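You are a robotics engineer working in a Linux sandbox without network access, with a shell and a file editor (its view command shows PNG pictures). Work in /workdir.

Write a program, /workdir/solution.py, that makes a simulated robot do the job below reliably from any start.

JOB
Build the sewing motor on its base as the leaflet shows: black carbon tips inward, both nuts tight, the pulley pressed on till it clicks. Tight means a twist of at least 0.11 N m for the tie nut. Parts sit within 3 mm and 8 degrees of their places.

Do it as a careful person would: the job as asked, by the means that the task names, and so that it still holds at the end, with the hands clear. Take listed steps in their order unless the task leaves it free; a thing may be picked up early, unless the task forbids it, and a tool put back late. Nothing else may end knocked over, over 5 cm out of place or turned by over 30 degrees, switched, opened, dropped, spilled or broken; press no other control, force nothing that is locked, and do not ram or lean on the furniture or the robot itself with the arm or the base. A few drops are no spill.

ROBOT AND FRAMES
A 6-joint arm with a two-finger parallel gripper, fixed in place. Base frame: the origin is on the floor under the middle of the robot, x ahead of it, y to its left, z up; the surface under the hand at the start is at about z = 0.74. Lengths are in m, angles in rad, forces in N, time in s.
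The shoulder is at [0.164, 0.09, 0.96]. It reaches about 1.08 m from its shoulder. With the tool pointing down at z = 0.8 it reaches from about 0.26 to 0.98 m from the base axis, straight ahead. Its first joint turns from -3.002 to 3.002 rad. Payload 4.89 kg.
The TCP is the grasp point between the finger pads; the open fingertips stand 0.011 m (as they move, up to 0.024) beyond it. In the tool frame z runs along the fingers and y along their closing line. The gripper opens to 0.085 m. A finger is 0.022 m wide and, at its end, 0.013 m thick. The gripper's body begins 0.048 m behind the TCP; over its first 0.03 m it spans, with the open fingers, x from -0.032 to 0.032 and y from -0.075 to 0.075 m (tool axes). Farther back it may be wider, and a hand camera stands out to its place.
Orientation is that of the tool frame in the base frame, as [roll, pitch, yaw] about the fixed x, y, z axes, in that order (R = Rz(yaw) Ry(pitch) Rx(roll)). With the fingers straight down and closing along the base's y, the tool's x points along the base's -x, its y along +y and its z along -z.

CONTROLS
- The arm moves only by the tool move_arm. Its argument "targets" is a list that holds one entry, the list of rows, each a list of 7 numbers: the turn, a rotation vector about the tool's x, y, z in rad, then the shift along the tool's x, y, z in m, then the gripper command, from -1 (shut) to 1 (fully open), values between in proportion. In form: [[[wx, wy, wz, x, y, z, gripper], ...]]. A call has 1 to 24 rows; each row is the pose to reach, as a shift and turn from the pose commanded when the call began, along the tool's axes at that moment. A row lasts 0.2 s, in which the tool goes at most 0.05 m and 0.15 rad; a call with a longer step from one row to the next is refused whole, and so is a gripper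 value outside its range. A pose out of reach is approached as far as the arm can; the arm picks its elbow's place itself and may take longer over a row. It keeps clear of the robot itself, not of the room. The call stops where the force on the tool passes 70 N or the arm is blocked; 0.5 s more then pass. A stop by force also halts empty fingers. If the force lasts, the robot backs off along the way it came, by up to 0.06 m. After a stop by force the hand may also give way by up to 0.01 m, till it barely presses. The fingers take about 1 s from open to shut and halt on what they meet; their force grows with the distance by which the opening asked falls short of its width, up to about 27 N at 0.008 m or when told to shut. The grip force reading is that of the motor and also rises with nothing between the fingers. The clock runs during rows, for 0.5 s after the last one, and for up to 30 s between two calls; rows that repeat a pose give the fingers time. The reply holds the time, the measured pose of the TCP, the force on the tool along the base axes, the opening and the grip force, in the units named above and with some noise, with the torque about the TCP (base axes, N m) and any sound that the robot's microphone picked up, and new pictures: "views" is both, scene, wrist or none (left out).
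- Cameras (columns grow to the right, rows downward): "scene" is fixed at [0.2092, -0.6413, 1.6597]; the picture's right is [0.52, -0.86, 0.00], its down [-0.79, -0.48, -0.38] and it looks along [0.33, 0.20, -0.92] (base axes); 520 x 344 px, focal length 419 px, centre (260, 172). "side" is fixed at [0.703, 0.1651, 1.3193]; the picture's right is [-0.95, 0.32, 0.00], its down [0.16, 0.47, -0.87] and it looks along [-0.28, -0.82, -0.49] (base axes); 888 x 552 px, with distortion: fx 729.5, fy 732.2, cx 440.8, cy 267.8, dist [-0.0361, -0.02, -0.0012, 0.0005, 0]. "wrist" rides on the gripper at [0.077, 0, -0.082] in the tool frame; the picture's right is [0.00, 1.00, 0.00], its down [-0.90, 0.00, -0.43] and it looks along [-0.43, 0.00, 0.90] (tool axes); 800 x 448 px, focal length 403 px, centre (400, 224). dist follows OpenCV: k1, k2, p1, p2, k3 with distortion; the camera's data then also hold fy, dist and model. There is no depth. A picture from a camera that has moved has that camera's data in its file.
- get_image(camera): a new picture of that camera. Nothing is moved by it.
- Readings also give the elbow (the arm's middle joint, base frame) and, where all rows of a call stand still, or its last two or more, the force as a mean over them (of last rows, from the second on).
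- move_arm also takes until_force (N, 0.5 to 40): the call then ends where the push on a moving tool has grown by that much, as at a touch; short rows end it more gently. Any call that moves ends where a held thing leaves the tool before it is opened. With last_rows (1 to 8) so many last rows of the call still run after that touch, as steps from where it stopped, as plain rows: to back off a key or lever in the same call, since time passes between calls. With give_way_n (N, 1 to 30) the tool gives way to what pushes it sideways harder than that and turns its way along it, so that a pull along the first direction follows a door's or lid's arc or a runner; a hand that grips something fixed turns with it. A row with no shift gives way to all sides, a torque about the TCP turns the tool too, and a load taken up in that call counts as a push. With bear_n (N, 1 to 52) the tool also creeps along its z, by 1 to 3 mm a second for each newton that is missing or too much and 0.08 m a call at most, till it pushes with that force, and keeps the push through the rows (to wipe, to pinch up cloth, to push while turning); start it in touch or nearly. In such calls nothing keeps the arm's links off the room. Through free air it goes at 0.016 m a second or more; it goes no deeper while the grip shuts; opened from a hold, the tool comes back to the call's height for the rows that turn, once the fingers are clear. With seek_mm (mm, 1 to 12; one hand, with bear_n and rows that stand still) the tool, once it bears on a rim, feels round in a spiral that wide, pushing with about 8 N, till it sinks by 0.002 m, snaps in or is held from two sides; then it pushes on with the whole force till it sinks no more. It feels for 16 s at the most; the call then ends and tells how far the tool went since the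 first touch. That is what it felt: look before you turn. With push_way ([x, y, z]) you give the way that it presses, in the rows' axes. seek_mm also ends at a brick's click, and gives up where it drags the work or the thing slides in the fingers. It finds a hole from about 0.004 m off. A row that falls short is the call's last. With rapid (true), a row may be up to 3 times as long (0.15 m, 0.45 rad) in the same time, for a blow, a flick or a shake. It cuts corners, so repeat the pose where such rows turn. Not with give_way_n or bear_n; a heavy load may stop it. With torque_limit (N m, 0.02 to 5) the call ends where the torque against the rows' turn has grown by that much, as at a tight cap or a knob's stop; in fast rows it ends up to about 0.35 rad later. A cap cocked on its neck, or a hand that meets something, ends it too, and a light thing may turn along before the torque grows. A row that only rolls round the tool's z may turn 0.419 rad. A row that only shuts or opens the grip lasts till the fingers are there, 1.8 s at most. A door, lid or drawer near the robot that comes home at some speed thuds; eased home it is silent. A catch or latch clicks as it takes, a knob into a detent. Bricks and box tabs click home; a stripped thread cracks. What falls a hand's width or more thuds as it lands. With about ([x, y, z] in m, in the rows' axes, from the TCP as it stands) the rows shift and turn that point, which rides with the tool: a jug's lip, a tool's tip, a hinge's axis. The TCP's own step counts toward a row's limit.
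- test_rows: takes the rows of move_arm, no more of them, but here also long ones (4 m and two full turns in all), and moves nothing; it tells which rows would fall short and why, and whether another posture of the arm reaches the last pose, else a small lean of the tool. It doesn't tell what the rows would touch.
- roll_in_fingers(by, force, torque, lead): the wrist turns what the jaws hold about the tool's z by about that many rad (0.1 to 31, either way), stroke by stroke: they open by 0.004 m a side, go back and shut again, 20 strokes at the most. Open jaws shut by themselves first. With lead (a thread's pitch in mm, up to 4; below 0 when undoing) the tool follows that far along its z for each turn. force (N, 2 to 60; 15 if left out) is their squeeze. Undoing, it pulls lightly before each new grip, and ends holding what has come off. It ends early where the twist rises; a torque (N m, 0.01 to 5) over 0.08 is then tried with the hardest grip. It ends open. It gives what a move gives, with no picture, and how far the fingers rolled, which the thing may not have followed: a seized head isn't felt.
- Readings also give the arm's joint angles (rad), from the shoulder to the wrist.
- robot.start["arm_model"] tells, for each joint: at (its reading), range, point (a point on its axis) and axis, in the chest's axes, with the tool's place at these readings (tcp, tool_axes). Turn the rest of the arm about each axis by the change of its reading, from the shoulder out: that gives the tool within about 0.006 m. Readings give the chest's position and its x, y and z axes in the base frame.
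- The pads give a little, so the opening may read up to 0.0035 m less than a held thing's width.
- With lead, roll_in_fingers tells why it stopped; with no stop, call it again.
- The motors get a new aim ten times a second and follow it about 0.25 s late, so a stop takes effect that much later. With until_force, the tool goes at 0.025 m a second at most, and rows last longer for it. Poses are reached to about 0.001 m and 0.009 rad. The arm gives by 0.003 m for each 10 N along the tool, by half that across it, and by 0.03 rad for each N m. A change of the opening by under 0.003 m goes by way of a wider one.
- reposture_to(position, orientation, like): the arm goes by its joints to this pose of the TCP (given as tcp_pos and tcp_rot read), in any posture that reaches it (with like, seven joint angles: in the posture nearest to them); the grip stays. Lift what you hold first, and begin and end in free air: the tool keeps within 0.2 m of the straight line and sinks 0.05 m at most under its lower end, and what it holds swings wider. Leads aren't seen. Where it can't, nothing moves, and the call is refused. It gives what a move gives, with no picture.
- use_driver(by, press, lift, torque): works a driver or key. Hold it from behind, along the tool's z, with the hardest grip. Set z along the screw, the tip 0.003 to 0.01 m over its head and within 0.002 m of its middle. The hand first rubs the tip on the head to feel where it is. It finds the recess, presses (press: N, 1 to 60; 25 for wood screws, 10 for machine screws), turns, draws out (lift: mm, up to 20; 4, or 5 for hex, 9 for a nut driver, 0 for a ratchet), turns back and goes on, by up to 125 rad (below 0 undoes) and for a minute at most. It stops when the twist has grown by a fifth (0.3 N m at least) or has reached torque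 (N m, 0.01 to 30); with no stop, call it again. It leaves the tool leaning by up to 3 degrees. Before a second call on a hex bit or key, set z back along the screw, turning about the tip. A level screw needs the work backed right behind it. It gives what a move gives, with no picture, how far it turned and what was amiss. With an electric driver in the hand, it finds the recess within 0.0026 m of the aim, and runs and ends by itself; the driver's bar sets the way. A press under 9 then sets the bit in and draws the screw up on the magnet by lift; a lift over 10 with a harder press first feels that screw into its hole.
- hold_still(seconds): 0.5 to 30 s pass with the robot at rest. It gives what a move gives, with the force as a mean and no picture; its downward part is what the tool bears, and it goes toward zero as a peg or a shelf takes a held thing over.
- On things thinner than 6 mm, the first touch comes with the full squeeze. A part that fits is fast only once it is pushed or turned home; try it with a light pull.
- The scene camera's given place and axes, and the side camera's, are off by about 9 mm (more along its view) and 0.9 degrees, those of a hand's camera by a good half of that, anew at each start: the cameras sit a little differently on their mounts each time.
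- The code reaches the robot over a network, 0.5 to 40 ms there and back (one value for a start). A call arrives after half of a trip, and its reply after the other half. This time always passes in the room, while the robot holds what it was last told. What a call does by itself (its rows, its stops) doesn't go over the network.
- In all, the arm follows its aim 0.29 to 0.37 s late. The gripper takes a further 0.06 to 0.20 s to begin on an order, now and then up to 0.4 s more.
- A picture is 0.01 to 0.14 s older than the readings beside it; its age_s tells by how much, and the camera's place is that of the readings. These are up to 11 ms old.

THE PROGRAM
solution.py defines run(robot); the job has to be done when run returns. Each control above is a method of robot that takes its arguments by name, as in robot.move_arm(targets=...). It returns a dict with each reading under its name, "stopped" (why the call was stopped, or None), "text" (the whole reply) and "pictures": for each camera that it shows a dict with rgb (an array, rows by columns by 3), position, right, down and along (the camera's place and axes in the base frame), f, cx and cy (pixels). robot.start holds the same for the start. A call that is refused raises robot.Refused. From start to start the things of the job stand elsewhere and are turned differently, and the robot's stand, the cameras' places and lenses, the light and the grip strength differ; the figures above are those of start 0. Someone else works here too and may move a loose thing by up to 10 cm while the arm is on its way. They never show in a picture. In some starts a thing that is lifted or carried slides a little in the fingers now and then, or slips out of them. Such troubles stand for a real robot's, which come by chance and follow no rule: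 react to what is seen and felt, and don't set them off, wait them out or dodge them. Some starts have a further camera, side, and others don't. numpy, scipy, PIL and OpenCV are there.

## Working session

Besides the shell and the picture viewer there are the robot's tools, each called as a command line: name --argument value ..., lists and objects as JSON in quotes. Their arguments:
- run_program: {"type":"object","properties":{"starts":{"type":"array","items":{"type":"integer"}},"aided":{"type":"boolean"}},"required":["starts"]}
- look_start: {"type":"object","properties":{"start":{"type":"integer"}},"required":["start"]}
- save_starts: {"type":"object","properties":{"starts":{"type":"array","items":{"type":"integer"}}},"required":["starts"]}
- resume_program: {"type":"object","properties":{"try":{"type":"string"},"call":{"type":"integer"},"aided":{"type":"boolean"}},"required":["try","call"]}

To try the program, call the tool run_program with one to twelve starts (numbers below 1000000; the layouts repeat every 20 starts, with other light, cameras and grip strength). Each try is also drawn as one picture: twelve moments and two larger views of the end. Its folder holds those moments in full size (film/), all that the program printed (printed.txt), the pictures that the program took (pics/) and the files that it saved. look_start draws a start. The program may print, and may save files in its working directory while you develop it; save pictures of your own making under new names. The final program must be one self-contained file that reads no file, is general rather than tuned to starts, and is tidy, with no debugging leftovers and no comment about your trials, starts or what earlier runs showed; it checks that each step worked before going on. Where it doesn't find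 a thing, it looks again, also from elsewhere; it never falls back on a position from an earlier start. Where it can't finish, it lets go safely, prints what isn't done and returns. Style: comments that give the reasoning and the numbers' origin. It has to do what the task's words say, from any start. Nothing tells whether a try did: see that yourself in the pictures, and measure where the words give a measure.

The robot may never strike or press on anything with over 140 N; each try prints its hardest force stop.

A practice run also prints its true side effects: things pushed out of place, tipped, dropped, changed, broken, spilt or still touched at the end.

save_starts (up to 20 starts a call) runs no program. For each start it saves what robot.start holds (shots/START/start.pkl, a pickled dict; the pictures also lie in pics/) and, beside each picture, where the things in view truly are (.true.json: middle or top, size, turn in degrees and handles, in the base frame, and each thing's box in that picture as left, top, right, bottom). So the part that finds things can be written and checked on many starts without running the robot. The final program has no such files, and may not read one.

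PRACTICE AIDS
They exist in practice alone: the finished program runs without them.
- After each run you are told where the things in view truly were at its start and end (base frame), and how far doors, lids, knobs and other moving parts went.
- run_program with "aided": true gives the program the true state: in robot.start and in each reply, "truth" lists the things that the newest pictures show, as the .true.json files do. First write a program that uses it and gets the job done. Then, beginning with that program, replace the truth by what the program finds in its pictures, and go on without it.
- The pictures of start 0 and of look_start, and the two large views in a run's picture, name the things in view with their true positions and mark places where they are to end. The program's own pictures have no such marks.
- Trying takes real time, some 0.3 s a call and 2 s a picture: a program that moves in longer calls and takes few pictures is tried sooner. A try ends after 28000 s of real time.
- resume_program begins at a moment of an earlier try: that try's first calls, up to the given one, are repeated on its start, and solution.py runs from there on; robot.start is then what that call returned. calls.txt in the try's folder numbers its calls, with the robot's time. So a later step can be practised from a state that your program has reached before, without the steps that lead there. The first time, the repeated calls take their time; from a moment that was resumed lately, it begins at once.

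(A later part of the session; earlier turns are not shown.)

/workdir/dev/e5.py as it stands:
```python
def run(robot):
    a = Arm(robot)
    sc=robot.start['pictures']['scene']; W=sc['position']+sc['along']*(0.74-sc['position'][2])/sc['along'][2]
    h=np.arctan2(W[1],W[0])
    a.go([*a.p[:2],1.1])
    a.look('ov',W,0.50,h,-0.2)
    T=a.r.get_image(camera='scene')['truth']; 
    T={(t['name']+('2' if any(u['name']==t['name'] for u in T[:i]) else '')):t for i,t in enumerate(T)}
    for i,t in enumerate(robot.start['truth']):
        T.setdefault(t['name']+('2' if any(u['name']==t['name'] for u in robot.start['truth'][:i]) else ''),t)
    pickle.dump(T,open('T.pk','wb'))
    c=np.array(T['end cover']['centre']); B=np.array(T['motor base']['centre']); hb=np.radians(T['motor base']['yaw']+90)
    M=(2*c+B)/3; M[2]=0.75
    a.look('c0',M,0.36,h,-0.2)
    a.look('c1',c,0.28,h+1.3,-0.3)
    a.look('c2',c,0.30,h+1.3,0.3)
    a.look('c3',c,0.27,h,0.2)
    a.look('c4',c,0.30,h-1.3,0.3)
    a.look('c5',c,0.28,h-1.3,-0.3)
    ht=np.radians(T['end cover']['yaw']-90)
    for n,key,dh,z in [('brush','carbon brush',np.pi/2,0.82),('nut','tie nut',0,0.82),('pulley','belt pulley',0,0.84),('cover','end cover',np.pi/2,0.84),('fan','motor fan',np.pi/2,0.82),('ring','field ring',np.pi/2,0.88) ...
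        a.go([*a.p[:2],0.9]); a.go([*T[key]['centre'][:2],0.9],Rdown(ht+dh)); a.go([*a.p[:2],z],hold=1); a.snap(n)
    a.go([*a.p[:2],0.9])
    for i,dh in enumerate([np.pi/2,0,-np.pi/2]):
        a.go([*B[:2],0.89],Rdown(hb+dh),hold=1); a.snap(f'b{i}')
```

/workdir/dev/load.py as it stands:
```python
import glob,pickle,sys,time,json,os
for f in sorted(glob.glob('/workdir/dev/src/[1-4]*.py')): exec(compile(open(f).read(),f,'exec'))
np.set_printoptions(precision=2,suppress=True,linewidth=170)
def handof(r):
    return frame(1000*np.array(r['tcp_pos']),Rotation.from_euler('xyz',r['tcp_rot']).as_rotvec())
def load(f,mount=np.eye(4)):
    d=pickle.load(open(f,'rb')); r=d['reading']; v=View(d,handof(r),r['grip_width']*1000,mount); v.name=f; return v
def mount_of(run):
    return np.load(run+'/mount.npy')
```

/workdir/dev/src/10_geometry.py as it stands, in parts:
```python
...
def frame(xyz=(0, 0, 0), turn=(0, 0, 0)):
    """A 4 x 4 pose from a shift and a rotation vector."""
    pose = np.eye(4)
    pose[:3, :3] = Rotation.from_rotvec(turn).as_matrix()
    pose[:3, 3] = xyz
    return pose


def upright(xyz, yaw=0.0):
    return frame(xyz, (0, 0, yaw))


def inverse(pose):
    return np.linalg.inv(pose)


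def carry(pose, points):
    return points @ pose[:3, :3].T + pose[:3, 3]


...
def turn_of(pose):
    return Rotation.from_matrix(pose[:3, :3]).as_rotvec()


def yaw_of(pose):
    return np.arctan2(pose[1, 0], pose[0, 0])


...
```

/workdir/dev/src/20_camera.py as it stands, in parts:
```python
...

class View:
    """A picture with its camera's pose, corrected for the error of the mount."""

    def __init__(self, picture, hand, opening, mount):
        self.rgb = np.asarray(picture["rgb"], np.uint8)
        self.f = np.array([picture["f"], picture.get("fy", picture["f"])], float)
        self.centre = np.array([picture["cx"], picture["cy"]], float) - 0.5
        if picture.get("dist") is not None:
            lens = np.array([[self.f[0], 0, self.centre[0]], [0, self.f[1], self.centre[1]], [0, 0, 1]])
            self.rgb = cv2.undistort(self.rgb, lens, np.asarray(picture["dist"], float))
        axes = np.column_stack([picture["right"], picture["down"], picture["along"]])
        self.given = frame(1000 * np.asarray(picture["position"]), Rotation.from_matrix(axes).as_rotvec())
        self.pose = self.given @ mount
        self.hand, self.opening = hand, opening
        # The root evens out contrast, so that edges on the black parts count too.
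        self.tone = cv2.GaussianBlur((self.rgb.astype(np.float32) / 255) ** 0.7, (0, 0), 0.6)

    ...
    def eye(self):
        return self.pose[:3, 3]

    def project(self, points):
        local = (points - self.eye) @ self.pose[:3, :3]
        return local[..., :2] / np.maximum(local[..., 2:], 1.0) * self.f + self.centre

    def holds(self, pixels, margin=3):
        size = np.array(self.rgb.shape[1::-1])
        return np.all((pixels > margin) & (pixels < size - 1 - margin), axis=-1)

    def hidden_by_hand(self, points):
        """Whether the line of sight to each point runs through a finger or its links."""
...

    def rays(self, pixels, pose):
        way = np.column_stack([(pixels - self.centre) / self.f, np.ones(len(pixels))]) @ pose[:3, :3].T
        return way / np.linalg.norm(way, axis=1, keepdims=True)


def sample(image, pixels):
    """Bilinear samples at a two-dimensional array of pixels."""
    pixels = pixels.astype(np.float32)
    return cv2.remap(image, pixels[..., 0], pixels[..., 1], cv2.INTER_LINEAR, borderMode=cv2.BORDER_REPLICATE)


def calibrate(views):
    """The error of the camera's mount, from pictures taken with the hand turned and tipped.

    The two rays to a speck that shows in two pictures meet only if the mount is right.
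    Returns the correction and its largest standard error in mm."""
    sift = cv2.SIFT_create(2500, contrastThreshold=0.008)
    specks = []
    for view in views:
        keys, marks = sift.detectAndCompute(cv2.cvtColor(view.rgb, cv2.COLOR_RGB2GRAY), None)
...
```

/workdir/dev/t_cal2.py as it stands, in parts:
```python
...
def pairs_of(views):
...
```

```bash
cd /workdir; cat > dev/t_cal3.py <<'EOF'
exec(open('dev/load.py').read())
for run in sorted(glob.glob('runs/006*'))+['runs/003_start0']:
    V=[load(f) for f in sorted(glob.glob(run+'/*.pkl'),key=os.path.getmtime) if '/gs' not in f]
    Rn=Rotation.from_matrix([v.hand[:3,:3].T@v.given[:3,:3] for v in V]).mean().as_matrix()
    A=np.vstack([np.c_[v.given[:3,:3]@Rn.T,np.eye(3)] for v in V]); b=np.concatenate([v.eye-v.hand[:3,3] for v in V])
    x=np.linalg.lstsq(A,b,rcond=None)[0]; r=(A@x-b).reshape(-1,3)
    rr=np.array([Rotation.from_matrix(v.given[:3,:3]@Rn.T@v.hand[:3,:3].T).as_rotvec() for v in V])*1000
    print(run,x,'res',r.std(0),'rot res',rr.std(0),Rotation.from_matrix(Rn).as_euler('xyz')*1000)
    if run.endswith('t9') : print(np.c_[r,rr])
EOF
python3 dev/t_cal3.py; grep -h chest runs/006_start9/printed.txt | head -3;  python3 - <<'EOF'
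import pickle,glob
for f in sorted(glob.glob('/workdir/runs/006_start9/c*.pkl')):
    r=pickle.load(open(f,'rb'))['reading']; print(r['chest position'],r['chest axes'])
EOF
```

```text
runs/006_start1 [ 76.92  -0.03 -81.65  -0.39   0.23  -0.86] res [0.13 0.1  0.14] rot res [0.5  0.57 0.79] [-444.76   -0.22 1570.71]
runs/006_start13 [ 76.86  -0.02 -81.4    0.46  -0.07  -0.7 ] res [0.16 0.15 0.13] rot res [0.71 0.47 0.66] [-444.46    0.14 1571.26]
runs/006_start17 [ 76.88   0.07 -81.36   0.18  -0.41  -0.5 ] res [0.16 0.19 0.12] rot res [0.7  0.65 0.53] [-445.33    0.25 1570.56]
runs/006_start18 [ 76.88  -0.01 -81.39   0.29  -0.16  -0.48] res [0.1  0.15 0.19] rot res [0.53 0.75 0.55] [-445.05    0.46 1569.69]
runs/006_start3 [ 76.94  -0.02 -81.66   0.58   0.21  -0.9 ] res [0.15 0.23 0.12] rot res [0.6  0.77 0.71] [-445.34    0.35 1570.97]
runs/006_start5 [ 76.89  -0.06 -81.93   0.36  -0.04  -0.97] res [0.18 0.12 0.13] rot res [0.58 0.61 0.66] [-444.59    0.11 1570.15]
runs/006_start8 [ 76.9   -0.05 -81.88   0.28  -0.41  -1.17] res [0.16 0.15 0.12] rot res [0.41 0.7  0.81] [-444.89   -0.04 1571.55]
runs/006_start9 [ 76.89   0.11 -81.57  -0.52  -0.18  -0.79] res [0.17 0.13 0.21] rot res [0.77 0.72 0.54] [-444.44   -0.81 1571.6 ]
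[[ 0.12  0.08 -0.09 -1.21 -0.62  0.59]
 [-0.1  -0.08  0.03 -0.9  -0.49 -0.75]
 [ 0.1  -0.14 -0.1   0.24  0.98  0.88]
 [ 0.13 -0.27  0.07  0.14  1.78  0.1 ]
 [-0.22 -0.1  -0.18 -1.6   0.83 -0.02]
 [-0.15  0.06 -0.18 -2.48  1.69 -0.04]
 [-0.07  0.21 -0.34 -1.72  1.23 -0.13]
 [-0.02 -0.08  0.17 -0.94  1.64 -0.5 ]
 [ 0.22  0.25  0.05 -0.41  0.42  0.74]
 [ 0.1  -0.18 -0.05 -1.   -0.33  1.03]
 [-0.29 -0.02  0.17 -1.11  0.45  0.08]
 [ 0.23  0.08  0.08 -1.04  0.77 -0.09]
 [-0.38  0.07  0.17 -0.28  1.37 -0.01]
 [ 0.12  0.17  0.17 -0.17  1.44  0.07]
 [ 0.02 -0.02  0.37 -1.1   0.58  0.06]
 [-0.07  0.07  0.28 -0.17  1.41 -0.98]
 [ 0.12  0.03 -0.18 -0.76  1.27 -0.77]
 [ 0.13 -0.12 -0.45 -2.59  1.16 -0.36]]
runs/003_start0 [ 76.99  -0.02 -81.43  -0.3    0.12  -0.58] res [0.1  0.15 0.11] rot res [0.65 0.62 0.66] [-445.47   -0.51 1570.89]
[0.0, 0.0002, 0.9601] [[1.0, 0.0, 0.0], [0.0, 1.0, 0.0], [0.0, 0.0, 1.0]]
[0.0, 0.0002, 0.9601] [[1.0, 0.0, 0.0], [0.0, 1.0, 0.0], [0.0, 0.0, 1.0]]
[0.0, 0.0002, 0.9601] [[1.0, -0.0001, 0.0], [0.0001, 1.0, 0.0], [0.0, 0.0, 1.0]]
[0.0, 0.0002, 0.9601] [[1.0, 0.0, 0.0], [0.0, 1.0, 0.0], [0.0, 0.0, 1.0]]
[0.0, 0.0002, 0.9601] [[1.0, 0.0, 0.0], [0.0, 1.0, 0.0], [0.0, 0.0, 1.0]]
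[0.0, 0.0002, 0.9601] [[1.0, -0.0001, 0.0], [0.0001, 1.0, 0.0], [0.0, 0.0, 1.0]]
[0.0, 0.0002, 0.9601] [[1.0, 0.0, 0.0], [0.0, 1.0, 0.0], [0.0, 0.0, 1.0]]
```

```bash
cd /workdir; cat > dev/t_cal4.py <<'EOF'
exec(open('dev/t_cal2.py').read().split("for run in")[0])
NOM=frame((76.9,0,-81.6),Rotation.from_euler('xyz',[-0.445,0,np.pi/2]).as_rotvec())
for run in sorted(glob.glob('runs/006*')):
    N='ov c0 c1 c2 c3 c4 c5 brush nut pulley cover fan ring arm shell'.split()
    V=[load(f'{run}/{n}.pkl',mount_of(run)) for n in N]
    P=pairs_of(V)
    P=[(i,j,a[:60],b[:60]) for i,j,a,b in P]
    for mode in ['cam','tcp','cam+tilt','tcp+tilt']:
        def res(x):
            M=frame(x[:3],x[3:6]/1000)
            T=[(v.given if mode[:3]=='cam' else v.hand@NOM) for v in V]
            if len(x)>7:
                for t in range(len(T)):
                    T[t]=T[t].copy(); T[t][:3,:3]=frame(turn=x[7:10]/1000)[:3,:3]@T[t][:3,:3]
            T=[t@mount_of_run@M for t in T]
            out=[]
            for i,j,a,b in P:
                r=V[i].rays(a,T[i]); X=T[i][:3,3]+r*((745.5+x[6]-T[i][2,3])/r[:,2])[:,None]
                V[j].pose,keep=T[j],V[j].pose; out.append((V[j].project(X)-b).ravel()); V[j].pose=keep
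            return np.concatenate(out)
        mount_of_run=mount_of(run)
        s=least_squares(res,np.zeros(10 if '+' in mode else 7)+1e-3,loss='cauchy',f_scale=0.5)
        print(run[5:],mode.ljust(9),round(np.median(abs(s.fun)),3),s.x)
EOF
python3 dev/t_cal4.py
```

```text
006_start1 cam       0.239 [ 0.02 -0.06  0.17 -0.16 -0.05 -0.17 -0.25]
006_start1 tcp       0.302 [-0.08  0.15  0.2   0.44  0.33 -1.09  0.66]
006_start1 cam+tilt  0.235 [ 0.14  0.01  0.19  0.04 -0.54 -0.34 -0.24  0.42 -0.32  0.14]
006_start1 tcp+tilt  0.284 [-0.06  0.33  0.22  1.23  0.51 -1.77  0.64 -0.62 -0.97 -0.79]
006_start13 cam       0.265 [-0.04  0.06 -0.1   0.17  0.21  0.06 -0.18]
006_start13 tcp       0.315 [ 0.15 -0.08  0.34 -0.03 -0.71 -0.11  0.46]
006_start13 cam+tilt  0.259 [-0.07  0.17 -0.1   0.62  0.11  0.31 -0.19 -0.25 -0.55  0.3 ]
006_start13 tcp+tilt  0.299 [ 0.17 -0.12  0.31 -0.15 -0.32 -1.05  0.45 -0.2   0.26 -1.24]
006_start17 cam       0.251 [ 0.01 -0.08  0.23 -0.1  -0.03 -0.04 -0.19]
006_start17 tcp       0.31 [ 0.27 -0.73  0.66 -1.59 -0.47 -0.8  -0.15]
006_start17 cam+tilt  0.243 [ 0.04 -0.24  0.18 -0.74  0.41 -1.01 -0.18  0.07  0.83 -1.2 ]
006_start17 tcp+tilt  0.31 [ 0.2  -0.66  0.66 -1.3  -0.53 -0.12 -0.14 -0.19 -0.31  0.69]
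006_start18 cam       0.332 [ 0.08  0.14 -0.18  0.27 -0.33 -0.05 -0.19]
006_start18 tcp       0.312 [ 0.22 -0.24  0.2  -0.66 -0.11 -1.33  0.22]
006_start18 cam+tilt  0.304 [-0.01  0.19 -0.21  0.64  0.52 -1.11 -0.23 -1.03 -0.18 -1.58]
006_start18 tcp+tilt  0.304 [ 0.22 -0.42  0.18 -1.37  0.08 -1.53  0.22  0.37  0.9  -0.33]
006_start3 cam       0.246 [ 0.12 -0.1   0.05 -0.3  -0.41  0.1  -0.38]
006_start3 tcp       0.288 [-0.18 -0.25 -0.19 -0.41  0.71 -0.05  0.36]
006_start3 cam+tilt  0.237 [ 0.03 -0.21  0.02 -0.69  0.14 -0.12 -0.38 -0.33  0.55 -0.53]
006_start3 tcp+tilt  0.27 [-0.21 -0.46 -0.2  -1.25  0.76  0.4   0.35  0.42  1.08  0.38]
006_start5 cam       0.238 [ 0.04  0.17 -0.11  0.35 -0.04 -0.33  0.02]
006_start5 tcp       0.319 [-0.11  0.7  -0.51  2.03  0.71 -0.19  1.16]
006_start5 cam+tilt  0.21 [ 0.1   0.35 -0.12  1.15 -0.06 -0.99  0.05 -0.45 -1.08 -0.72]
006_start5 tcp+tilt  0.308 [ 0.09  0.7  -0.52  1.98  0.4  -1.25  1.17  0.48 -0.09 -0.84]
006_start8 cam       0.237 [ 0.    0.   -0.14  0.03  0.01  0.4  -0.53]
006_start8 tcp       0.317 [-0.12  0.07 -0.07  0.17  0.08  0.77  0.48]
006_start8 cam+tilt  0.233 [ 0.1   0.14 -0.12  0.54 -0.46  0.29 -0.51  0.18 -0.7   0.18]
006_start8 tcp+tilt  0.317 [-0.04 -0.04 -0.07 -0.26  0.19 -0.04  0.47  0.25  0.54 -0.83]
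006_start9 cam       0.321 [-0.19 -0.01  0.04  0.1   0.76  0.55 -0.28]
006_start9 tcp       0.321 [-0.06 -0.29  0.46 -0.62  0.17  0.5   0.36]
006_start9 cam+tilt  0.268 [ 0.18  0.3   0.1   1.12 -1.15  0.51 -0.22  1.09 -1.99  1.1 ]
006_start9 tcp+tilt  0.32 [-0.26 -0.22  0.43 -0.33  0.47  1.56  0.39 -0.58 -0.15  0.92]
```

```bash
cd /workdir; python3 - <<'EOF'
s=open('dev/src/20_camera.py').read()
s=s.replace('''class View:
    """A picture with its camera's pose, corrected for the error of the mount."""

    def __init__(self, picture, hand, opening, mount):''','''CAMERA_IN_HAND = frame((76.9, 0, -81.0), Rotation.from_euler("xyz", (-0.445, 0, QUARTER)).as_rotvec())


class View:
    """A picture with its camera's pose, corrected for the error of the mount."""

    def __init__(self, picture, opening, mount):''')
s=s.replace("self.hand, self.opening = hand, opening","self.hand, self.opening = self.given @ inverse(CAMERA_IN_HAND), opening")
s=s.replace('''    def project(self, points):
        local = (points - self.eye) @ self.pose[:3, :3]
''','''    def project(self, points, pose=None):
        pose = self.pose if pose is None else pose
        local = (points - pose[:3, 3]) @ pose[:3, :3]
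''')
s=s.replace('''    def rays(self, pixels, pose):
        way = np.column_stack([(pixels - self.centre) / self.f, np.ones(len(pixels))]) @ pose[:3, :3].T
        return way / np.linalg.norm(way, axis=1, keepdims=True)
''','''    def on_level(self, pixels, z, pose):
        """Where the rays through these pixels meet the level z."""
        way = np.column_stack([(pixels - self.centre) / self.f, np.ones(len(pixels))]) @ pose[:3, :3].T
        return pose[:3, 3] + way * ((z - pose[2, 3]) / way[:, 2:])
''')
s=s[:s.index('def calibrate')]+'''def shared_specks(views):
    """For each two pictures, the pixels of the felt's specks that show in both."""
    sift = cv2.SIFT_create(2500, contrastThreshold=0.008)
    specks = []
    for view in views:
        keys, marks = sift.detectAndCompute(cv2.cvtColor(view.rgb, cv2.COLOR_RGB2GRAY), None)
        # SIFT doubles the picture first, which puts its points a quarter pixel too far on.
        specks.append((np.array([key.pt for key in keys]) - 0.25, marks))
    pairs = []
    for i, j in itertools.combinations(range(len(views)), 2):
        if min(len(specks[i][0]), len(specks[j][0])) < 20:
            continue
        matches = [m for m, second in cv2.BFMatcher().knnMatch(specks[i][1], specks[j][1], k=2)
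                   if m.distance < 0.75 * second.distance]
        if len(matches) < 20:
            continue
        here, there = specks[i][0][[m.queryIdx for m in matches]], specks[j][0][[m.trainIdx for m in matches]]
        # The fingers ride with the camera and the floor is far off: keep what lies near the
        # felt's level, and of that the largest set on one plane.
        apart = (views[i].on_level(here, BENCH_Z + FELT, views[i].given)
                 - views[j].on_level(there, BENCH_Z + FELT, views[j].given))
        near = np.flatnonzero(np.linalg.norm(apart, axis=1) < 35)
        if len(near) < 20:
            continue
        _, flat = cv2.findHomography(here[near], there[near], cv2.RANSAC, 0.8)
        keep = near[flat.ravel() > 0]
        if len(keep) >= 20:
            keep = keep[np.linspace(0, len(keep) - 1, min(len(keep), 80)).astype(int)]
            pairs.append((i, j, here[keep], there[keep]))
    return pairs


def calibrate(views):
    """The error of the camera's mount, from pictures of the felt with the hand turned and tipped.

    A speck falls on the same spot of the felt from every side only if the mount is right.
    Returns the correction, the bench's height and the median miss in pixels."""
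    pairs = shared_specks(views)
    if len({k for pair in pairs for k in pair[:2]}) < 5:
        return np.eye(4), BENCH_Z, np.inf

    def misses(x):
        mount, own = frame(x[:3], x[3:6] / 1000), x[7:].reshape(-1, 6)
        poses = [view.given @ mount @ frame(d[:3], d[3:] / 1000) for view, d in zip(views, own)]
        return np.concatenate([
            (views[j].project(views[i].on_level(here, BENCH_Z + FELT + x[6], poses[i]), poses[j]) - there).ravel()
            for i, j, here, there in pairs])

    def costs(x):
        # Each picture's own pose may be off by about 0.12 mm and 0.6 mrad; a speck by 0.3 pixels.
        miss = misses(x) / 0.3
        own = x[7:].reshape(-1, 6) / np.repeat([0.12, 0.6], 3)
        return np.concatenate([miss / (1 + (miss / 2) ** 2) ** 0.25, own.ravel(), [x[6] / PRI]])

    x = least_squares(costs, np.zeros(7 + 6 * len(views)), max_nfev=30).x
    return frame(x[:3], x[3:6] / 1000), BENCH_Z + x[6], np.median(np.abs(misses(x)))


'''
open('dev/src/20_camera.py','w').write(s)
s=open('dev/load.py').read()
s=s.replace("v=View(d,handof(r),r['grip_width']*1000,mount)","v=View(d,r['grip_width']*1000,mount)")
open('dev/load.py','w').write(s)
EOF
cat > dev/t_cal.py <<'EOF'
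exec(open('dev/load.py').read())
for run in sorted(glob.glob('runs/006*')):
    V=[load(f'{run}/c{i}.pkl') for i in range(6)]
    V2=V+[load(f'{run}/{n}.pkl') for n in 'ov brush nut pulley cover fan ring arm shell'.split()]
    PRI=2.0
    M2,z2,s2=calibrate(V2); np.save(run+'/mount.npy',M2)
    P=np.array([0,0,20.]); f=lambda M:carry(CAMERA_IN_HAND@M@inverse(CAMERA_IN_HAND),P)
    print(run,M2[:3,3],turn_of(M2)*1000,round(z2,2),round(s2,3))
    for PRI,VV in [(2.0,V),(0.2,V),(2.0,V+V2[7:9])]:
        t=time.time(); M,z,s=calibrate(VV); t=time.time()-t
        print('   ',round(t,1),round(z,2),'at tips',f(M)-f(M2),(turn_of(M)-turn_of(M2))*1000)
V=[load(f) for f in sorted(glob.glob('runs/003_start0/*[0-9].pkl')) if '/g' not in f and '/b_' not in f]
M,z,s=calibrate(V); print(M[:3,3],turn_of(M)*1000,z); np.save('runs/003_start0/mount.npy',M)
EOF
python3 dev/t_cal.py
```

```text
runs/006_start1 [-0.07  5.57  1.08] [ -5.4  -10.29  -0.57] 739.56 0.13
    2.8 739.61 at tips [-0.05 -0.04  0.32] [-0.17 -0.03  0.17]
    2.8 739.84 at tips [-0.07 -0.03  0.11] [-0.13 -0.11  0.27]
    4.7 739.63 at tips [0.01 0.04 0.07] [ 0.02 -0.37  0.69]
runs/006_start13 [-2.33 -0.01 -6.18] [ 3.62  6.28 -5.61] 739.69 0.139
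    2.7 739.84 at tips [-0.08  0.    0.04] [0.16 0.35 0.34]
    2.5 739.94 at tips [-0.09  0.01 -0.04] [0.17 0.32 0.39]
    4.4 739.81 at tips [-0.07  0.06 -0.05] [ 0.05 -0.06  0.63]
runs/006_start17 [1.74 1.2  2.96] [-2.21 -0.32  3.86] 739.94 0.13
    2.8 739.92 at tips [ 0.12  0.04 -0.54] [-0.24 -0.52 -0.28]
    2.8 739.97 at tips [ 0.11  0.04 -0.58] [-0.23 -0.53 -0.26]
    4.8 739.89 at tips [-0.06  0.03 -0.08] [-0.24 -0.51  0.26]
runs/006_start18 [-7.53  2.39 -2.93] [-2.93 -8.96  9.04] 739.66 0.148
    3.0 739.79 at tips [-0.24 -0.09  0.36] [-0.09  0.64 -0.85]
    2.9 739.91 at tips [-0.25 -0.08  0.26] [-0.07  0.61 -0.8 ]
    4.9 739.75 at tips [-0.04 -0.03 -0.05] [-0.13 -0.01  0.1 ]
runs/006_start3 [ 3.29 -2.03 -2.1 ] [-1.13  1.7   6.24] 739.66 0.134
    2.8 739.56 at tips [-0.29 -0.16  0.73] [-0.4   0.44 -1.29]
    2.8 739.82 at tips [-0.31 -0.14  0.49] [-0.35  0.34 -1.14]
    5.4 739.59 at tips [-0.11 -0.06  0.31] [-0.2   0.09 -0.8 ]
runs/006_start5 [-2.13  4.88  4.95] [-3.53  7.5  -2.03] 739.85 0.142
    2.8 739.76 at tips [ 0.09 -0.04 -0.12] [ 0.34  0.23 -0.55]
    2.9 739.9 at tips [ 0.08 -0.03 -0.23] [ 0.36  0.19 -0.49]
    4.8 739.8 at tips [ 0.07 -0.01 -0.1 ] [ 0.15  0.   -0.12]
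runs/006_start8 [0.8  0.49 1.42] [0.55 6.82 4.11] 739.17 0.131
    2.6 739.18 at tips [-0.03 -0.07  0.01] [ 0.04  0.27 -0.46]
    2.6 739.67 at tips [-0.08 -0.06 -0.39] [ 0.13  0.14 -0.26]
    4.8 739.24 at tips [ 0.    0.01 -0.11] [ 0.16 -0.08  0.02]
runs/006_start9 [-1.61  1.94  3.31] [-4.39  1.79 -6.49] 739.97 0.134
    2.5 740.11 at tips [-0.09 -0.09  0.24] [ 0.67 -0.31  0.22]
    2.4 740.04 at tips [-0.08 -0.09  0.3 ] [ 0.66 -0.3   0.2 ]
    4.3 740.0 at tips [ 0.04 -0.08 -0.07] [ 0.62 -0.23  0.5 ]
[-31.27  -4.02  -5.43] [ 0.8   2.04 -4.21] 739.8807468041931
```

```bash
cd /workdir; python3 - <<'EOF'
s=open('dev/src/20_camera.py').read()
s=s.replace('''        # Each picture's own pose may be off by about 0.12 mm and 0.6 mrad; a speck by 0.3 pixels.
''','''        # A speck may be off by 0.3 pixels and each picture's own pose by 0.12 mm and 0.6 mrad;
        # the task gives 5 mm and 9 mrad for the mount.
''').replace("own.ravel(), [x[6] / PRI]])","own.ravel(), x[:7] / (5, 5, 5, 9, 9, 9, 2)])")
open('dev/src/20_camera.py','w').write(s)
import numpy as np
from scipy.spatial.transform import Rotation
M=np.eye(4); M[:3,3]=[-5.7,-4.01,-5.42]; M[:3,:3]=Rotation.from_rotvec([0.0008,0.0021,-0.0043]).as_matrix(); np.save('runs/003_start0/mount.npy',M)
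EOF
cat > dev/src/30_shapes.py <<'EOF'
# ---------------------------------------------------------------- the shapes of the things
#
# Each shape has its origin in the middle of its foot. The sizes were measured in calibrated
# close-up pictures. Edges are what a fit looks for, solids tell which of them are hidden, and
# paints are spots of a telling colour.

def circle(radius, z, x=0.0, span=(0, 360)):
    count = max(6, int(radius * np.radians(span[1] - span[0]) / (0.8 + radius / 25)))
    angles = np.radians(span[0] + (np.arange(count) + 0.5) * (span[1] - span[0]) / count)
    cos, sin = np.cos(angles), np.sin(angles)
    points = np.column_stack([x + radius * cos, radius * sin, np.full(count, z)])
    return points, np.column_stack([-sin, cos, 0 * sin]), np.zeros(count)


def line(start, end, radius=0.0):
    start, way = np.array(start, float), np.subtract(end, start)
    length = np.linalg.norm(way)
    count = max(3, int(length / (0.8 + length / 50)))
    points = start + way * ((np.arange(count) + 1) / (count + 1))[:, None]
    return points, np.tile(way / length, (count, 1)), np.full(count, radius)


def flanks(radius, z0, z1, x=0.0):
    """The outline of an upright cylinder; where it lies depends on the eye."""
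    return [line((x, 0, z0), (x, 0, z1), side * radius) for side in (1, -1)]


def rectangle(x0, x1, y0, y1, z):
    corners = [(x0, y0, z), (x1, y0, z), (x1, y1, z), (x0, y1, z)]
    return [line(corners[k - 1], corners[k]) for k in range(4)]


def posts(x0, x1, y0, y1, z0, z1):
    return [line((x, y, z0), (x, y, z1)) for x in (x0, x1) for y in (y0, y1)]


def tube(inner, outer, z0, z1, x=0.0, wedge=None):
    """A solid of revolution, or with wedge only its two sectors that far round the x axis."""
    def inside(p):
        radius = np.hypot(p[..., 0] - x, p[..., 1])
        hit = (radius < outer - 0.25) & (p[..., 2] > z0 + 0.25) & (p[..., 2] < z1 - 0.25)
        hit &= radius > (inner + 0.25 if inner else -1)
        return hit if wedge is None else hit & (np.abs(p[..., 1]) < np.sin(np.radians(wedge)) * radius)
    return inside


def block(x0, x1, y0, y1, z0, z1):
    low, high = np.array([x0, y0, z0]) + 0.25, np.array([x1, y1, z1]) - 0.25
    return lambda p: np.all((p > low) & (p < high), axis=-1)


class Shape:
    def __init__(self, name, radius, height, edges, solids, paints, period=None):
        self.name, self.radius, self.height = name, radius, height
        self.points, self.tangents, self.bulge = (np.concatenate(column) for column in zip(*edges))
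        self.group = np.concatenate([np.full(len(edge[0]), k) for k, edge in enumerate(edges)])
        self.solids, self.paints = solids, paints
        self.period = period  # the turn after which it looks the same; None for a round thing

    def outline(self, pose, eye):
        """Edge points and their directions in the shape's own frame, as seen from the eye."""
        sight = (carry(inverse(pose), eye) - self.points)[:, :2]
        far = np.linalg.norm(sight, axis=1, keepdims=True) + 1e-9
        cos = np.minimum(np.abs(self.bulge)[:, None] / far, 1)
        across = sight[:, ::-1] * (-1, 1) * np.sign(self.bulge)[:, None]
        points = self.points.copy()
        points[:, :2] += np.abs(self.bulge)[:, None] * (sight * cos + across * np.sqrt(1 - cos ** 2)) / far
        return points, self.tangents

    def hides(self, pose, points, eye):
        """Whether the line of sight to each point runs through this shape."""
        points, eye = carry(inverse(pose), points), carry(inverse(pose), eye)
        way = (eye - points) / np.linalg.norm(eye - points, axis=1, keepdims=True)
        path = points[:, None] + way[:, None] * np.r_[0.8:6:0.8, 6:130:2][:, None]
        near = (np.hypot(path[..., 0], path[..., 1]) < self.radius + 1) & (path[..., 2] < self.height + 1)
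        hit = np.zeros(near.shape, bool)
        hit[near] = np.any([solid(path[near]) for solid in self.solids], axis=0)
        return hit.any(axis=1)


ROD_X, ROD_TOP = 38.0, 116.0   # the tie rods stand on the base's x axis
SIDES = (1, -1)

BASE = Shape(
    "motor base", 76, ROD_TOP,
    edges=[*rectangle(-62, 62, -44, 44, 13.6), circle(8, 26), circle(3.8, 25),
           circle(28, 14.3), circle(28, 27.5),
           *(edge for s in SIDES for edge in (
               *rectangle(-8.6, 8.6, s * 28.4, s * 39.8, 22.3),
               *rectangle(4.4, 7.4, s * 8.1, s * 21.3, 28.3), *rectangle(-7.4, -4.4, s * 8.1, s * 21.3, 28.3),
               *flanks(2.5, 26, 113, s * ROD_X)))],
    solids=[block(-62, 62, -44, 44, 2, 13.6), tube(0, 28, 13, 20), tube(22.5, 28, 19, 27.5), tube(22.5, 25, 27, 32.6),
            tube(16.5, 25, 19, 48, wedge=33), tube(22.5, 25, 47, 53, wedge=33), tube(3.8, 8, 19, 26),
            block(-44.5, -27, -7, 7, 13, 23), block(27, 44.5, -7, 7, 13, 23),
            *(tube(0, 2.7, 22, ROD_TOP, s * ROD_X) for s in SIDES)],
    paints=[("brass", circle(6.5, 26)), ("black", circle(24, 32.6)), ("grey", circle(41, 14, span=(25, 65))),
            ("grey", circle(41, 14, span=(205, 245)))],
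    period=np.pi)

BRUSH = Shape(   # the carbon tip faces -y; the origin is under the middle of the red holder
    "carbon brush", 9, 25,
    edges=[*rectangle(-4, 4, -5, 5, 24.7), *rectangle(-4, 4, -5, 5, 0.3), *posts(-4, 4, -5, 5, 0, 25),
           *rectangle(-2.7, 2.7, -3.6, 3.6, 25.2), *rectangle(-3, 3, -7.5, -5, 20.5)[:3],
           *rectangle(-3, 3, -7.5, -5, 6.5)[:3], *posts(-3, 3, -7.5, -7.5, 6.5, 20.5)[::2]],
    solids=[block(-4, 4, -5, 5, 0, 25), block(-3, 3, -7.5, -4, 6.5, 20.5)],
    paints=[("brass", circle(1.5, 25.2)), ("red", line((-4.1, 0, 3), (-4.1, 0, 22))),
            ("red", line((4.1, 0, 3), (4.1, 0, 22))), ("red", line((0, 5.1, 3), (0, 5.1, 22))),
            ("black", line((0, -7.6, 8), (0, -7.6, 19)))],
    period=2 * np.pi)

RING = Shape(   # the two coils lie on the x axis
    "field ring", 22, 30,
    edges=[circle(22, 28), circle(15.7, 28), circle(22, 0), *flanks(22, 1, 27),
           *(line((x * 5.6, y * 15.5, 28.5), (x * 7.4, y * 20.3, 28.5)) for x in SIDES for y in SIDES)],
    solids=[tube(15.7, 22, 0, 28)],
    paints=[("copper", circle(19, 29.5, span=(-60, 60))), ("copper", circle(19, 29.5, span=(120, 240))),
            ("dull", circle(19, 28.1, span=(80, 100))), ("dull", circle(19, 28.1, span=(260, 280))),
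            ("dull", circle(22.1, 14))],
    period=np.pi)

SHAFT_TOP = 107.0
ARMATURE = Shape(
    "armature", 15, SHAFT_TOP,
    edges=[*flanks(3, 63, 105), circle(2.6, 106.4), circle(4.7, 61), circle(14.5, 52), circle(12.3, 52.2),
           circle(14.5, 26), *flanks(14.5, 26, 52)],
    solids=[tube(0, 3, 0, 106.4), tube(0, 14.5, 26, 52), tube(0, 10, 51, 57), tube(0, 4.7, 56, 61), tube(0, 8, 8, 27)],
    paints=[("copper", circle(9, 58)), ("dull", circle(14.6, 40))])

FAN = Shape(
    "motor fan", 20, 13,
    edges=[circle(7, 13), circle(3.3, 13), circle(20, 0.6), *flanks(7, 2, 13)],
    solids=[tube(3.3, 7, 0, 13), tube(3.3, 20, 0, 0.6)],
    paints=[("pale", circle(5.2, 13.1)), ("pale", circle(15, 1.5))])

SHELL = Shape(
    "motor shell", 28, 68,
    edges=[circle(28, 68), circle(25.7, 68), circle(28, 0), circle(25.7, 0), *flanks(28, 1, 67)],
    solids=[tube(25.7, 28, 0, 68)],
    paints=[("blue", circle(26.9, 68.1)), ("blue", circle(28.1, 56)), ("blue", circle(25.6, 50))])

COVER = Shape(   # the two ears lie on the x axis
    "end cover", 46, 21,
    edges=[circle(5.7, 21), circle(3.4, 21),
           *(edge for s, at in ((1, 0), (-1, 180)) for edge in (
               circle(28, 9.7, span=(at + 15, at + 165)), circle(28, 4.3, span=(at + 15, at + 165)),
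               circle(7.5, 9.7, s * ROD_X, (at - 130, at + 130)), circle(7.5, 4.3, s * ROD_X, (at - 130, at + 130)),
               circle(3, 10, s * ROD_X)))],
    solids=[tube(3.4, 28, 4.3, 9.7), tube(3.4, 9, 9, 21), tube(3.4, 25, 0, 5),
            *(tube(3, 7.5, 4.3, 9.7, s * ROD_X) for s in SIDES)],
    paints=[("brass", circle(4.6, 21.1)), ("black", circle(25, 10.1)),
            *(("black", circle(5.3, 10.1, s * ROD_X)) for s in SIDES)],
    period=np.pi)

NUT = Shape(
    "tie nut", 9.2, 17,
    edges=[circle(8.9, 16.7), circle(2.8, 17), circle(9, 8), circle(7.5, 0.3), *flanks(9.1, 8, 17)],
    solids=[tube(2.8, 9, 8, 16.7), tube(2.8, 6, 0, 9), tube(2.8, 7.5, 0, 2)],
    paints=[("brass", circle(6, 17.1)), ("brass", circle(9.3, 12))])

PULLEY = Shape(
    "belt pulley", 11, 16,
    edges=[circle(10.1, 16), circle(11, 9.3), circle(11, 0.3), *flanks(11, 9.3, 15)],
    solids=[tube(0, 11, 9.3, 15), tube(0, 10.1, 14, 16), tube(0, 6, 0, 10), tube(0, 11, 0, 1)],
    paints=[("steel", circle(7, 16.1)), ("steel", circle(3, 16.1))])


EOF
cat > dev/src/40_fitting.py <<'EOF'
# ---------------------------------------------------------------- fitting shapes to pictures

# How far a fit may stray from its guess: shifts in mm, then turns in rad.
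STANDING = (8, 8, 0.001, 1e-5, 1e-5, 0.15)
LOOSE = (5, 5, 5, 0.1, 0.1, 0.15)


def seen(view, points, things):
    """Which points the view shows, past the hand and the given (shape, pose) pairs."""
    shown = view.holds(view.project(points)) & ~view.hidden_by_hand(points)
    for shape, pose in things:
        shown[shown] = ~shape.hides(pose, points[shown], view.eye)
    return shown


def edge_matches(shape, pose, view, others, reach):
    """For each visible edge point, the best edge in the picture within reach (pixels) across it.

    Returns the points, their normals in the picture, where the edges lie along those, and how
    clear they are (0 to 1)."""
    points, tangents = shape.outline(pose, view.eye)
    index = np.flatnonzero(seen(view, carry(pose, points), [(shape, pose), *others]))
    at = view.project(carry(pose, points[index]))
    along = view.project(carry(pose, points[index] + 0.5 * tangents[index])) - at
    length = np.linalg.norm(along, axis=1)
    # An edge that points at the camera is too short in the picture to tell anything.
    keep = length > 0.3 * 0.5 * view.f[0] / np.linalg.norm(pose[:3, 3] - view.eye)
    index, at, along = index[keep], at[keep], along[keep] / length[keep, None]
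    normal = along[:, ::-1] * (1, -1)
    if not len(index):
        return points[index], normal, np.zeros(0), np.zeros(0), index
    steps = np.arange(-np.ceil(reach) - 1, np.ceil(reach) + 1.01, 0.5)
    across = at[:, None] + normal[:, None] * steps[:, None]
    profile = np.mean([sample(view.tone, across + k * along[:, None]) for k in (-1, 0, 1)], axis=0)
    slope = np.linalg.norm(profile[:, 2:] - profile[:, :-2], axis=2)
    left, mid, right = slope[:, :-2], slope[:, 1:-1], slope[:, 2:]
    clear = np.where((mid >= left) & (mid > right), mid ** 2 / (mid ** 2 + 0.04 ** 2), 0)
    offset = steps[2:-2] + 0.25 * (left - right) / np.minimum(left + right - 2 * mid, -1e-6)
    best = np.arange(len(index)), np.argmax(clear * np.sqrt(mid) * np.exp(-(steps[2:-2] / reach) ** 2), axis=1)
    found = np.sum(at * normal, axis=1) + np.clip(offset[best], -reach - 1, reach + 1)
    return points[index], normal, found, clear[best], index


def fit(shape, guess, views, stray=STANDING, others=(), axes=np.eye(4), reaches=(7, 4, 2, 1.2, 1.2)):
    """Moves the shape till its edges lie on those of the pictures.

    stray is counted along and about the axes of that frame, through the frame's origin if one is
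    given. Returns the pose and its support: the share of its visible edges that the pictures show."""
    pivot = axes if axes[:3, 3].any() else frame(guess[:3, 3])
    local = inverse(pivot) @ guess
    stray = np.array(stray, float)

    def posed(x):
        return pivot @ frame(x[:3] * stray[:3], x[3:] * stray[3:]) @ local

    x, support = np.zeros(6), 0.0
    for reach in reaches:
        matches = [edge_matches(shape, posed(x), view, others, reach) for view in views]
        clear = np.concatenate([match[3] for match in matches])
        if len(clear) < 10:
            return guess, 0.0

        def misses(x):
            pose = posed(x)
            return np.concatenate([np.sum(view.project(carry(pose, points)) * normal, axis=1) - found
                                   for view, (points, normal, found, *_) in zip(views, matches)])

        miss = misses(x)
        slopes = np.column_stack([(misses(x + 0.01 * unit) - miss) / 0.01 for unit in np.eye(6)])
        step = np.zeros(6)
        for scale in reach * np.array([1, 0.7, 0.5, 0.35, 0.35]):
            weights = clear / (1 + ((miss + slopes @ step) / scale) ** 2) ** 2
            step = -np.linalg.solve(slopes.T * weights @ slopes + np.eye(6), slopes.T * weights @ miss + x)
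        x = x + step
        support = np.mean(clear * np.exp(-(misses(x) / 0.9) ** 2))
    return posed(x), support


EOF
cat >> dev/load.py <<'EOF'
def draw(view,things,scale=4,size=None,others=(),label='',centre=None):
    P=np.concatenate([view.project(carry(p,s.points)) for s,p in things]); lo=P.min(0)-10; hi=P.max(0)+10
    c=(lo+hi)/2 if centre is None else view.project(centre); half=max(hi-lo)/2; 
    if size: scale=size/2/half
    n=int(2*half*scale)
    A=np.array([[-scale,0,n/2+scale*c[0]],[0,-scale,n/2+scale*c[1]]])
    im=cv2.warpAffine(view.rgb[:,:,::-1],A,(n,n),flags=cv2.INTER_CUBIC); im=(255*(im/255.)**0.7).astype(np.uint8)
    for s,p in things:
        pts,_=s.outline(p,view.eye); W=carry(p,pts); ok=seen(view,W,[*things,*others])
        for q in view.project(W[ok])@A[:,:2].T+A[:,2]: cv2.circle(im,(int(q[0]*16),int(q[1]*16)),14,(0,255,0),-1,cv2.LINE_AA,4)
    cv2.putText(im,label,(2,14),0,0.5,(0,255,255),1)
    return im
def sheet(ims,cols,out):
    h=max(i.shape[0] for i in ims); w=max(i.shape[1] for i in ims)
    ims=[cv2.copyMakeBorder(i,0,h-i.shape[0],0,w-i.shape[1],0) for i in ims]
    while len(ims)%cols: ims.append(np.zeros_like(ims[0]))
    cv2.imwrite(out,np.vstack([np.hstack(ims[r:r+cols]) for r in range(0,len(ims),cols)]))
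SH={'base':(BASE,'motor base'),'brush':(BRUSH,'carbon brush'),'ring':(RING,'field ring'),'arm':(ARMATURE,'armature'),'fan':(FAN,'motor fan'),'shell':(SHELL,'motor shell'),'cover':(COVER,'end cover'),'nut':(NUT,'tie nut'),'pulley':(PULLEY,'belt pulley')}
def truth_pose(T,key):
    t=T[SH[key][1]]; p=upright([t['centre'][0]*1000,t['centre'][1]*1000,739.8+(0 if key=='base' else FELT)],np.radians(t['yaw']))
    return p@frame((0,1.25,0)) if key=='brush' else p
EOF
cat > dev/t_fit.py <<'EOF'
exec(open('dev/load.py').read())
run='runs/006_start3'; T=pickle.load(open(run+'/T.pk','rb')); M=mount_of(run)
C=[load(f'{run}/c{i}.pkl',M) for i in range(6)]
ims=[]
for k,(S,_) in SH.items():
    V=[load(f'{run}/{n}.pkl',M) for n in ([k] if k!='base' else ['b1','b0','b2'])]
    g=truth_pose(T,k); t=time.time(); p,s=fit(S,g,V+C); t=time.time()-t
    p1,s1=fit(S,g,V[:1]); p2,s2=fit(S,g,V+C,LOOSE)
    print(k,(inverse(g)@p)[:3,3],round(np.degrees(yaw_of(inverse(g)@p)),2),round(s,2),'single',(inverse(p)@p1)[:3,3],round(s1,2),'loose',(inverse(p)@p2)[:3,3],turn_of(inverse(p)@p2)*1000,round(t,2))
    ims.append(draw(V[0],[(S,p)],size=520,label=k))
sheet(ims,3,'v/a.png')
EOF
python3 dev/t_fit.py
```

```text
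base [-0.93  0.67  0.  ] -0.09 0.63 single [-0.07 -0.03 -0.  ] 0.66 loose [-0.    0.05  0.12] [ 1.61  0.3  -1.15] 0.9
brush [-0.74  0.48  0.  ] 2.03 0.57 single [-0.02  0.01 -0.  ] 0.6 loose [ 0.04 -0.02  0.24] [-2.07  2.07 -3.37] 0.11
ring [ 0.85 -0.77 -0.  ] -1.3 0.54 single [-0.67 -0.25  0.  ] 0.5 loose [ 0.2 -0.4 -0.4] [-22.5   -6.68   4.29] 0.12
arm [ 0.55 -0.82  0.  ] 0.24 0.53 single [ 0.43  0.12 -0.  ] 0.54 loose [-0.02 -0.06  1.55] [-2.67  0.11  0.48] 0.18
fan [ 1.1  -0.13 -0.  ] 0.28 0.66 single [ 0.02 -0.07  0.  ] 0.58 loose [ 0.23 -0.07 -0.65] [ -4.08 -23.8    0.49] 0.1
shell [-0.76 -0.42 -0.  ] 0.67 0.55 single [-0.22  0.18  0.  ] 0.5 loose [ 0.42  0.43 -0.73] [ 4.26 -6.21  5.03] 0.17
cover [ 0.87 -0.5  -0.  ] -0.34 0.7 single [-0.31 -0.11  0.  ] 0.69 loose [ 0.07  0.02 -0.63] [14.98  0.72 -0.41] 0.28
nut [ 0.93 -0.79 -0.  ] -0.06 0.67 single [-0.1   0.04  0.  ] 0.65 loose [-0.06 -0.13 -0.29] [-7.56  4.81 -0.74] 0.1
pulley [ 0.92 -0.71 -0.  ] -0.01 0.6 single [-0.07 -0.11  0.  ] 0.42 loose [ 0.04 -0.05 -0.24] [-2.38 -3.98  1.55] 0.1
```

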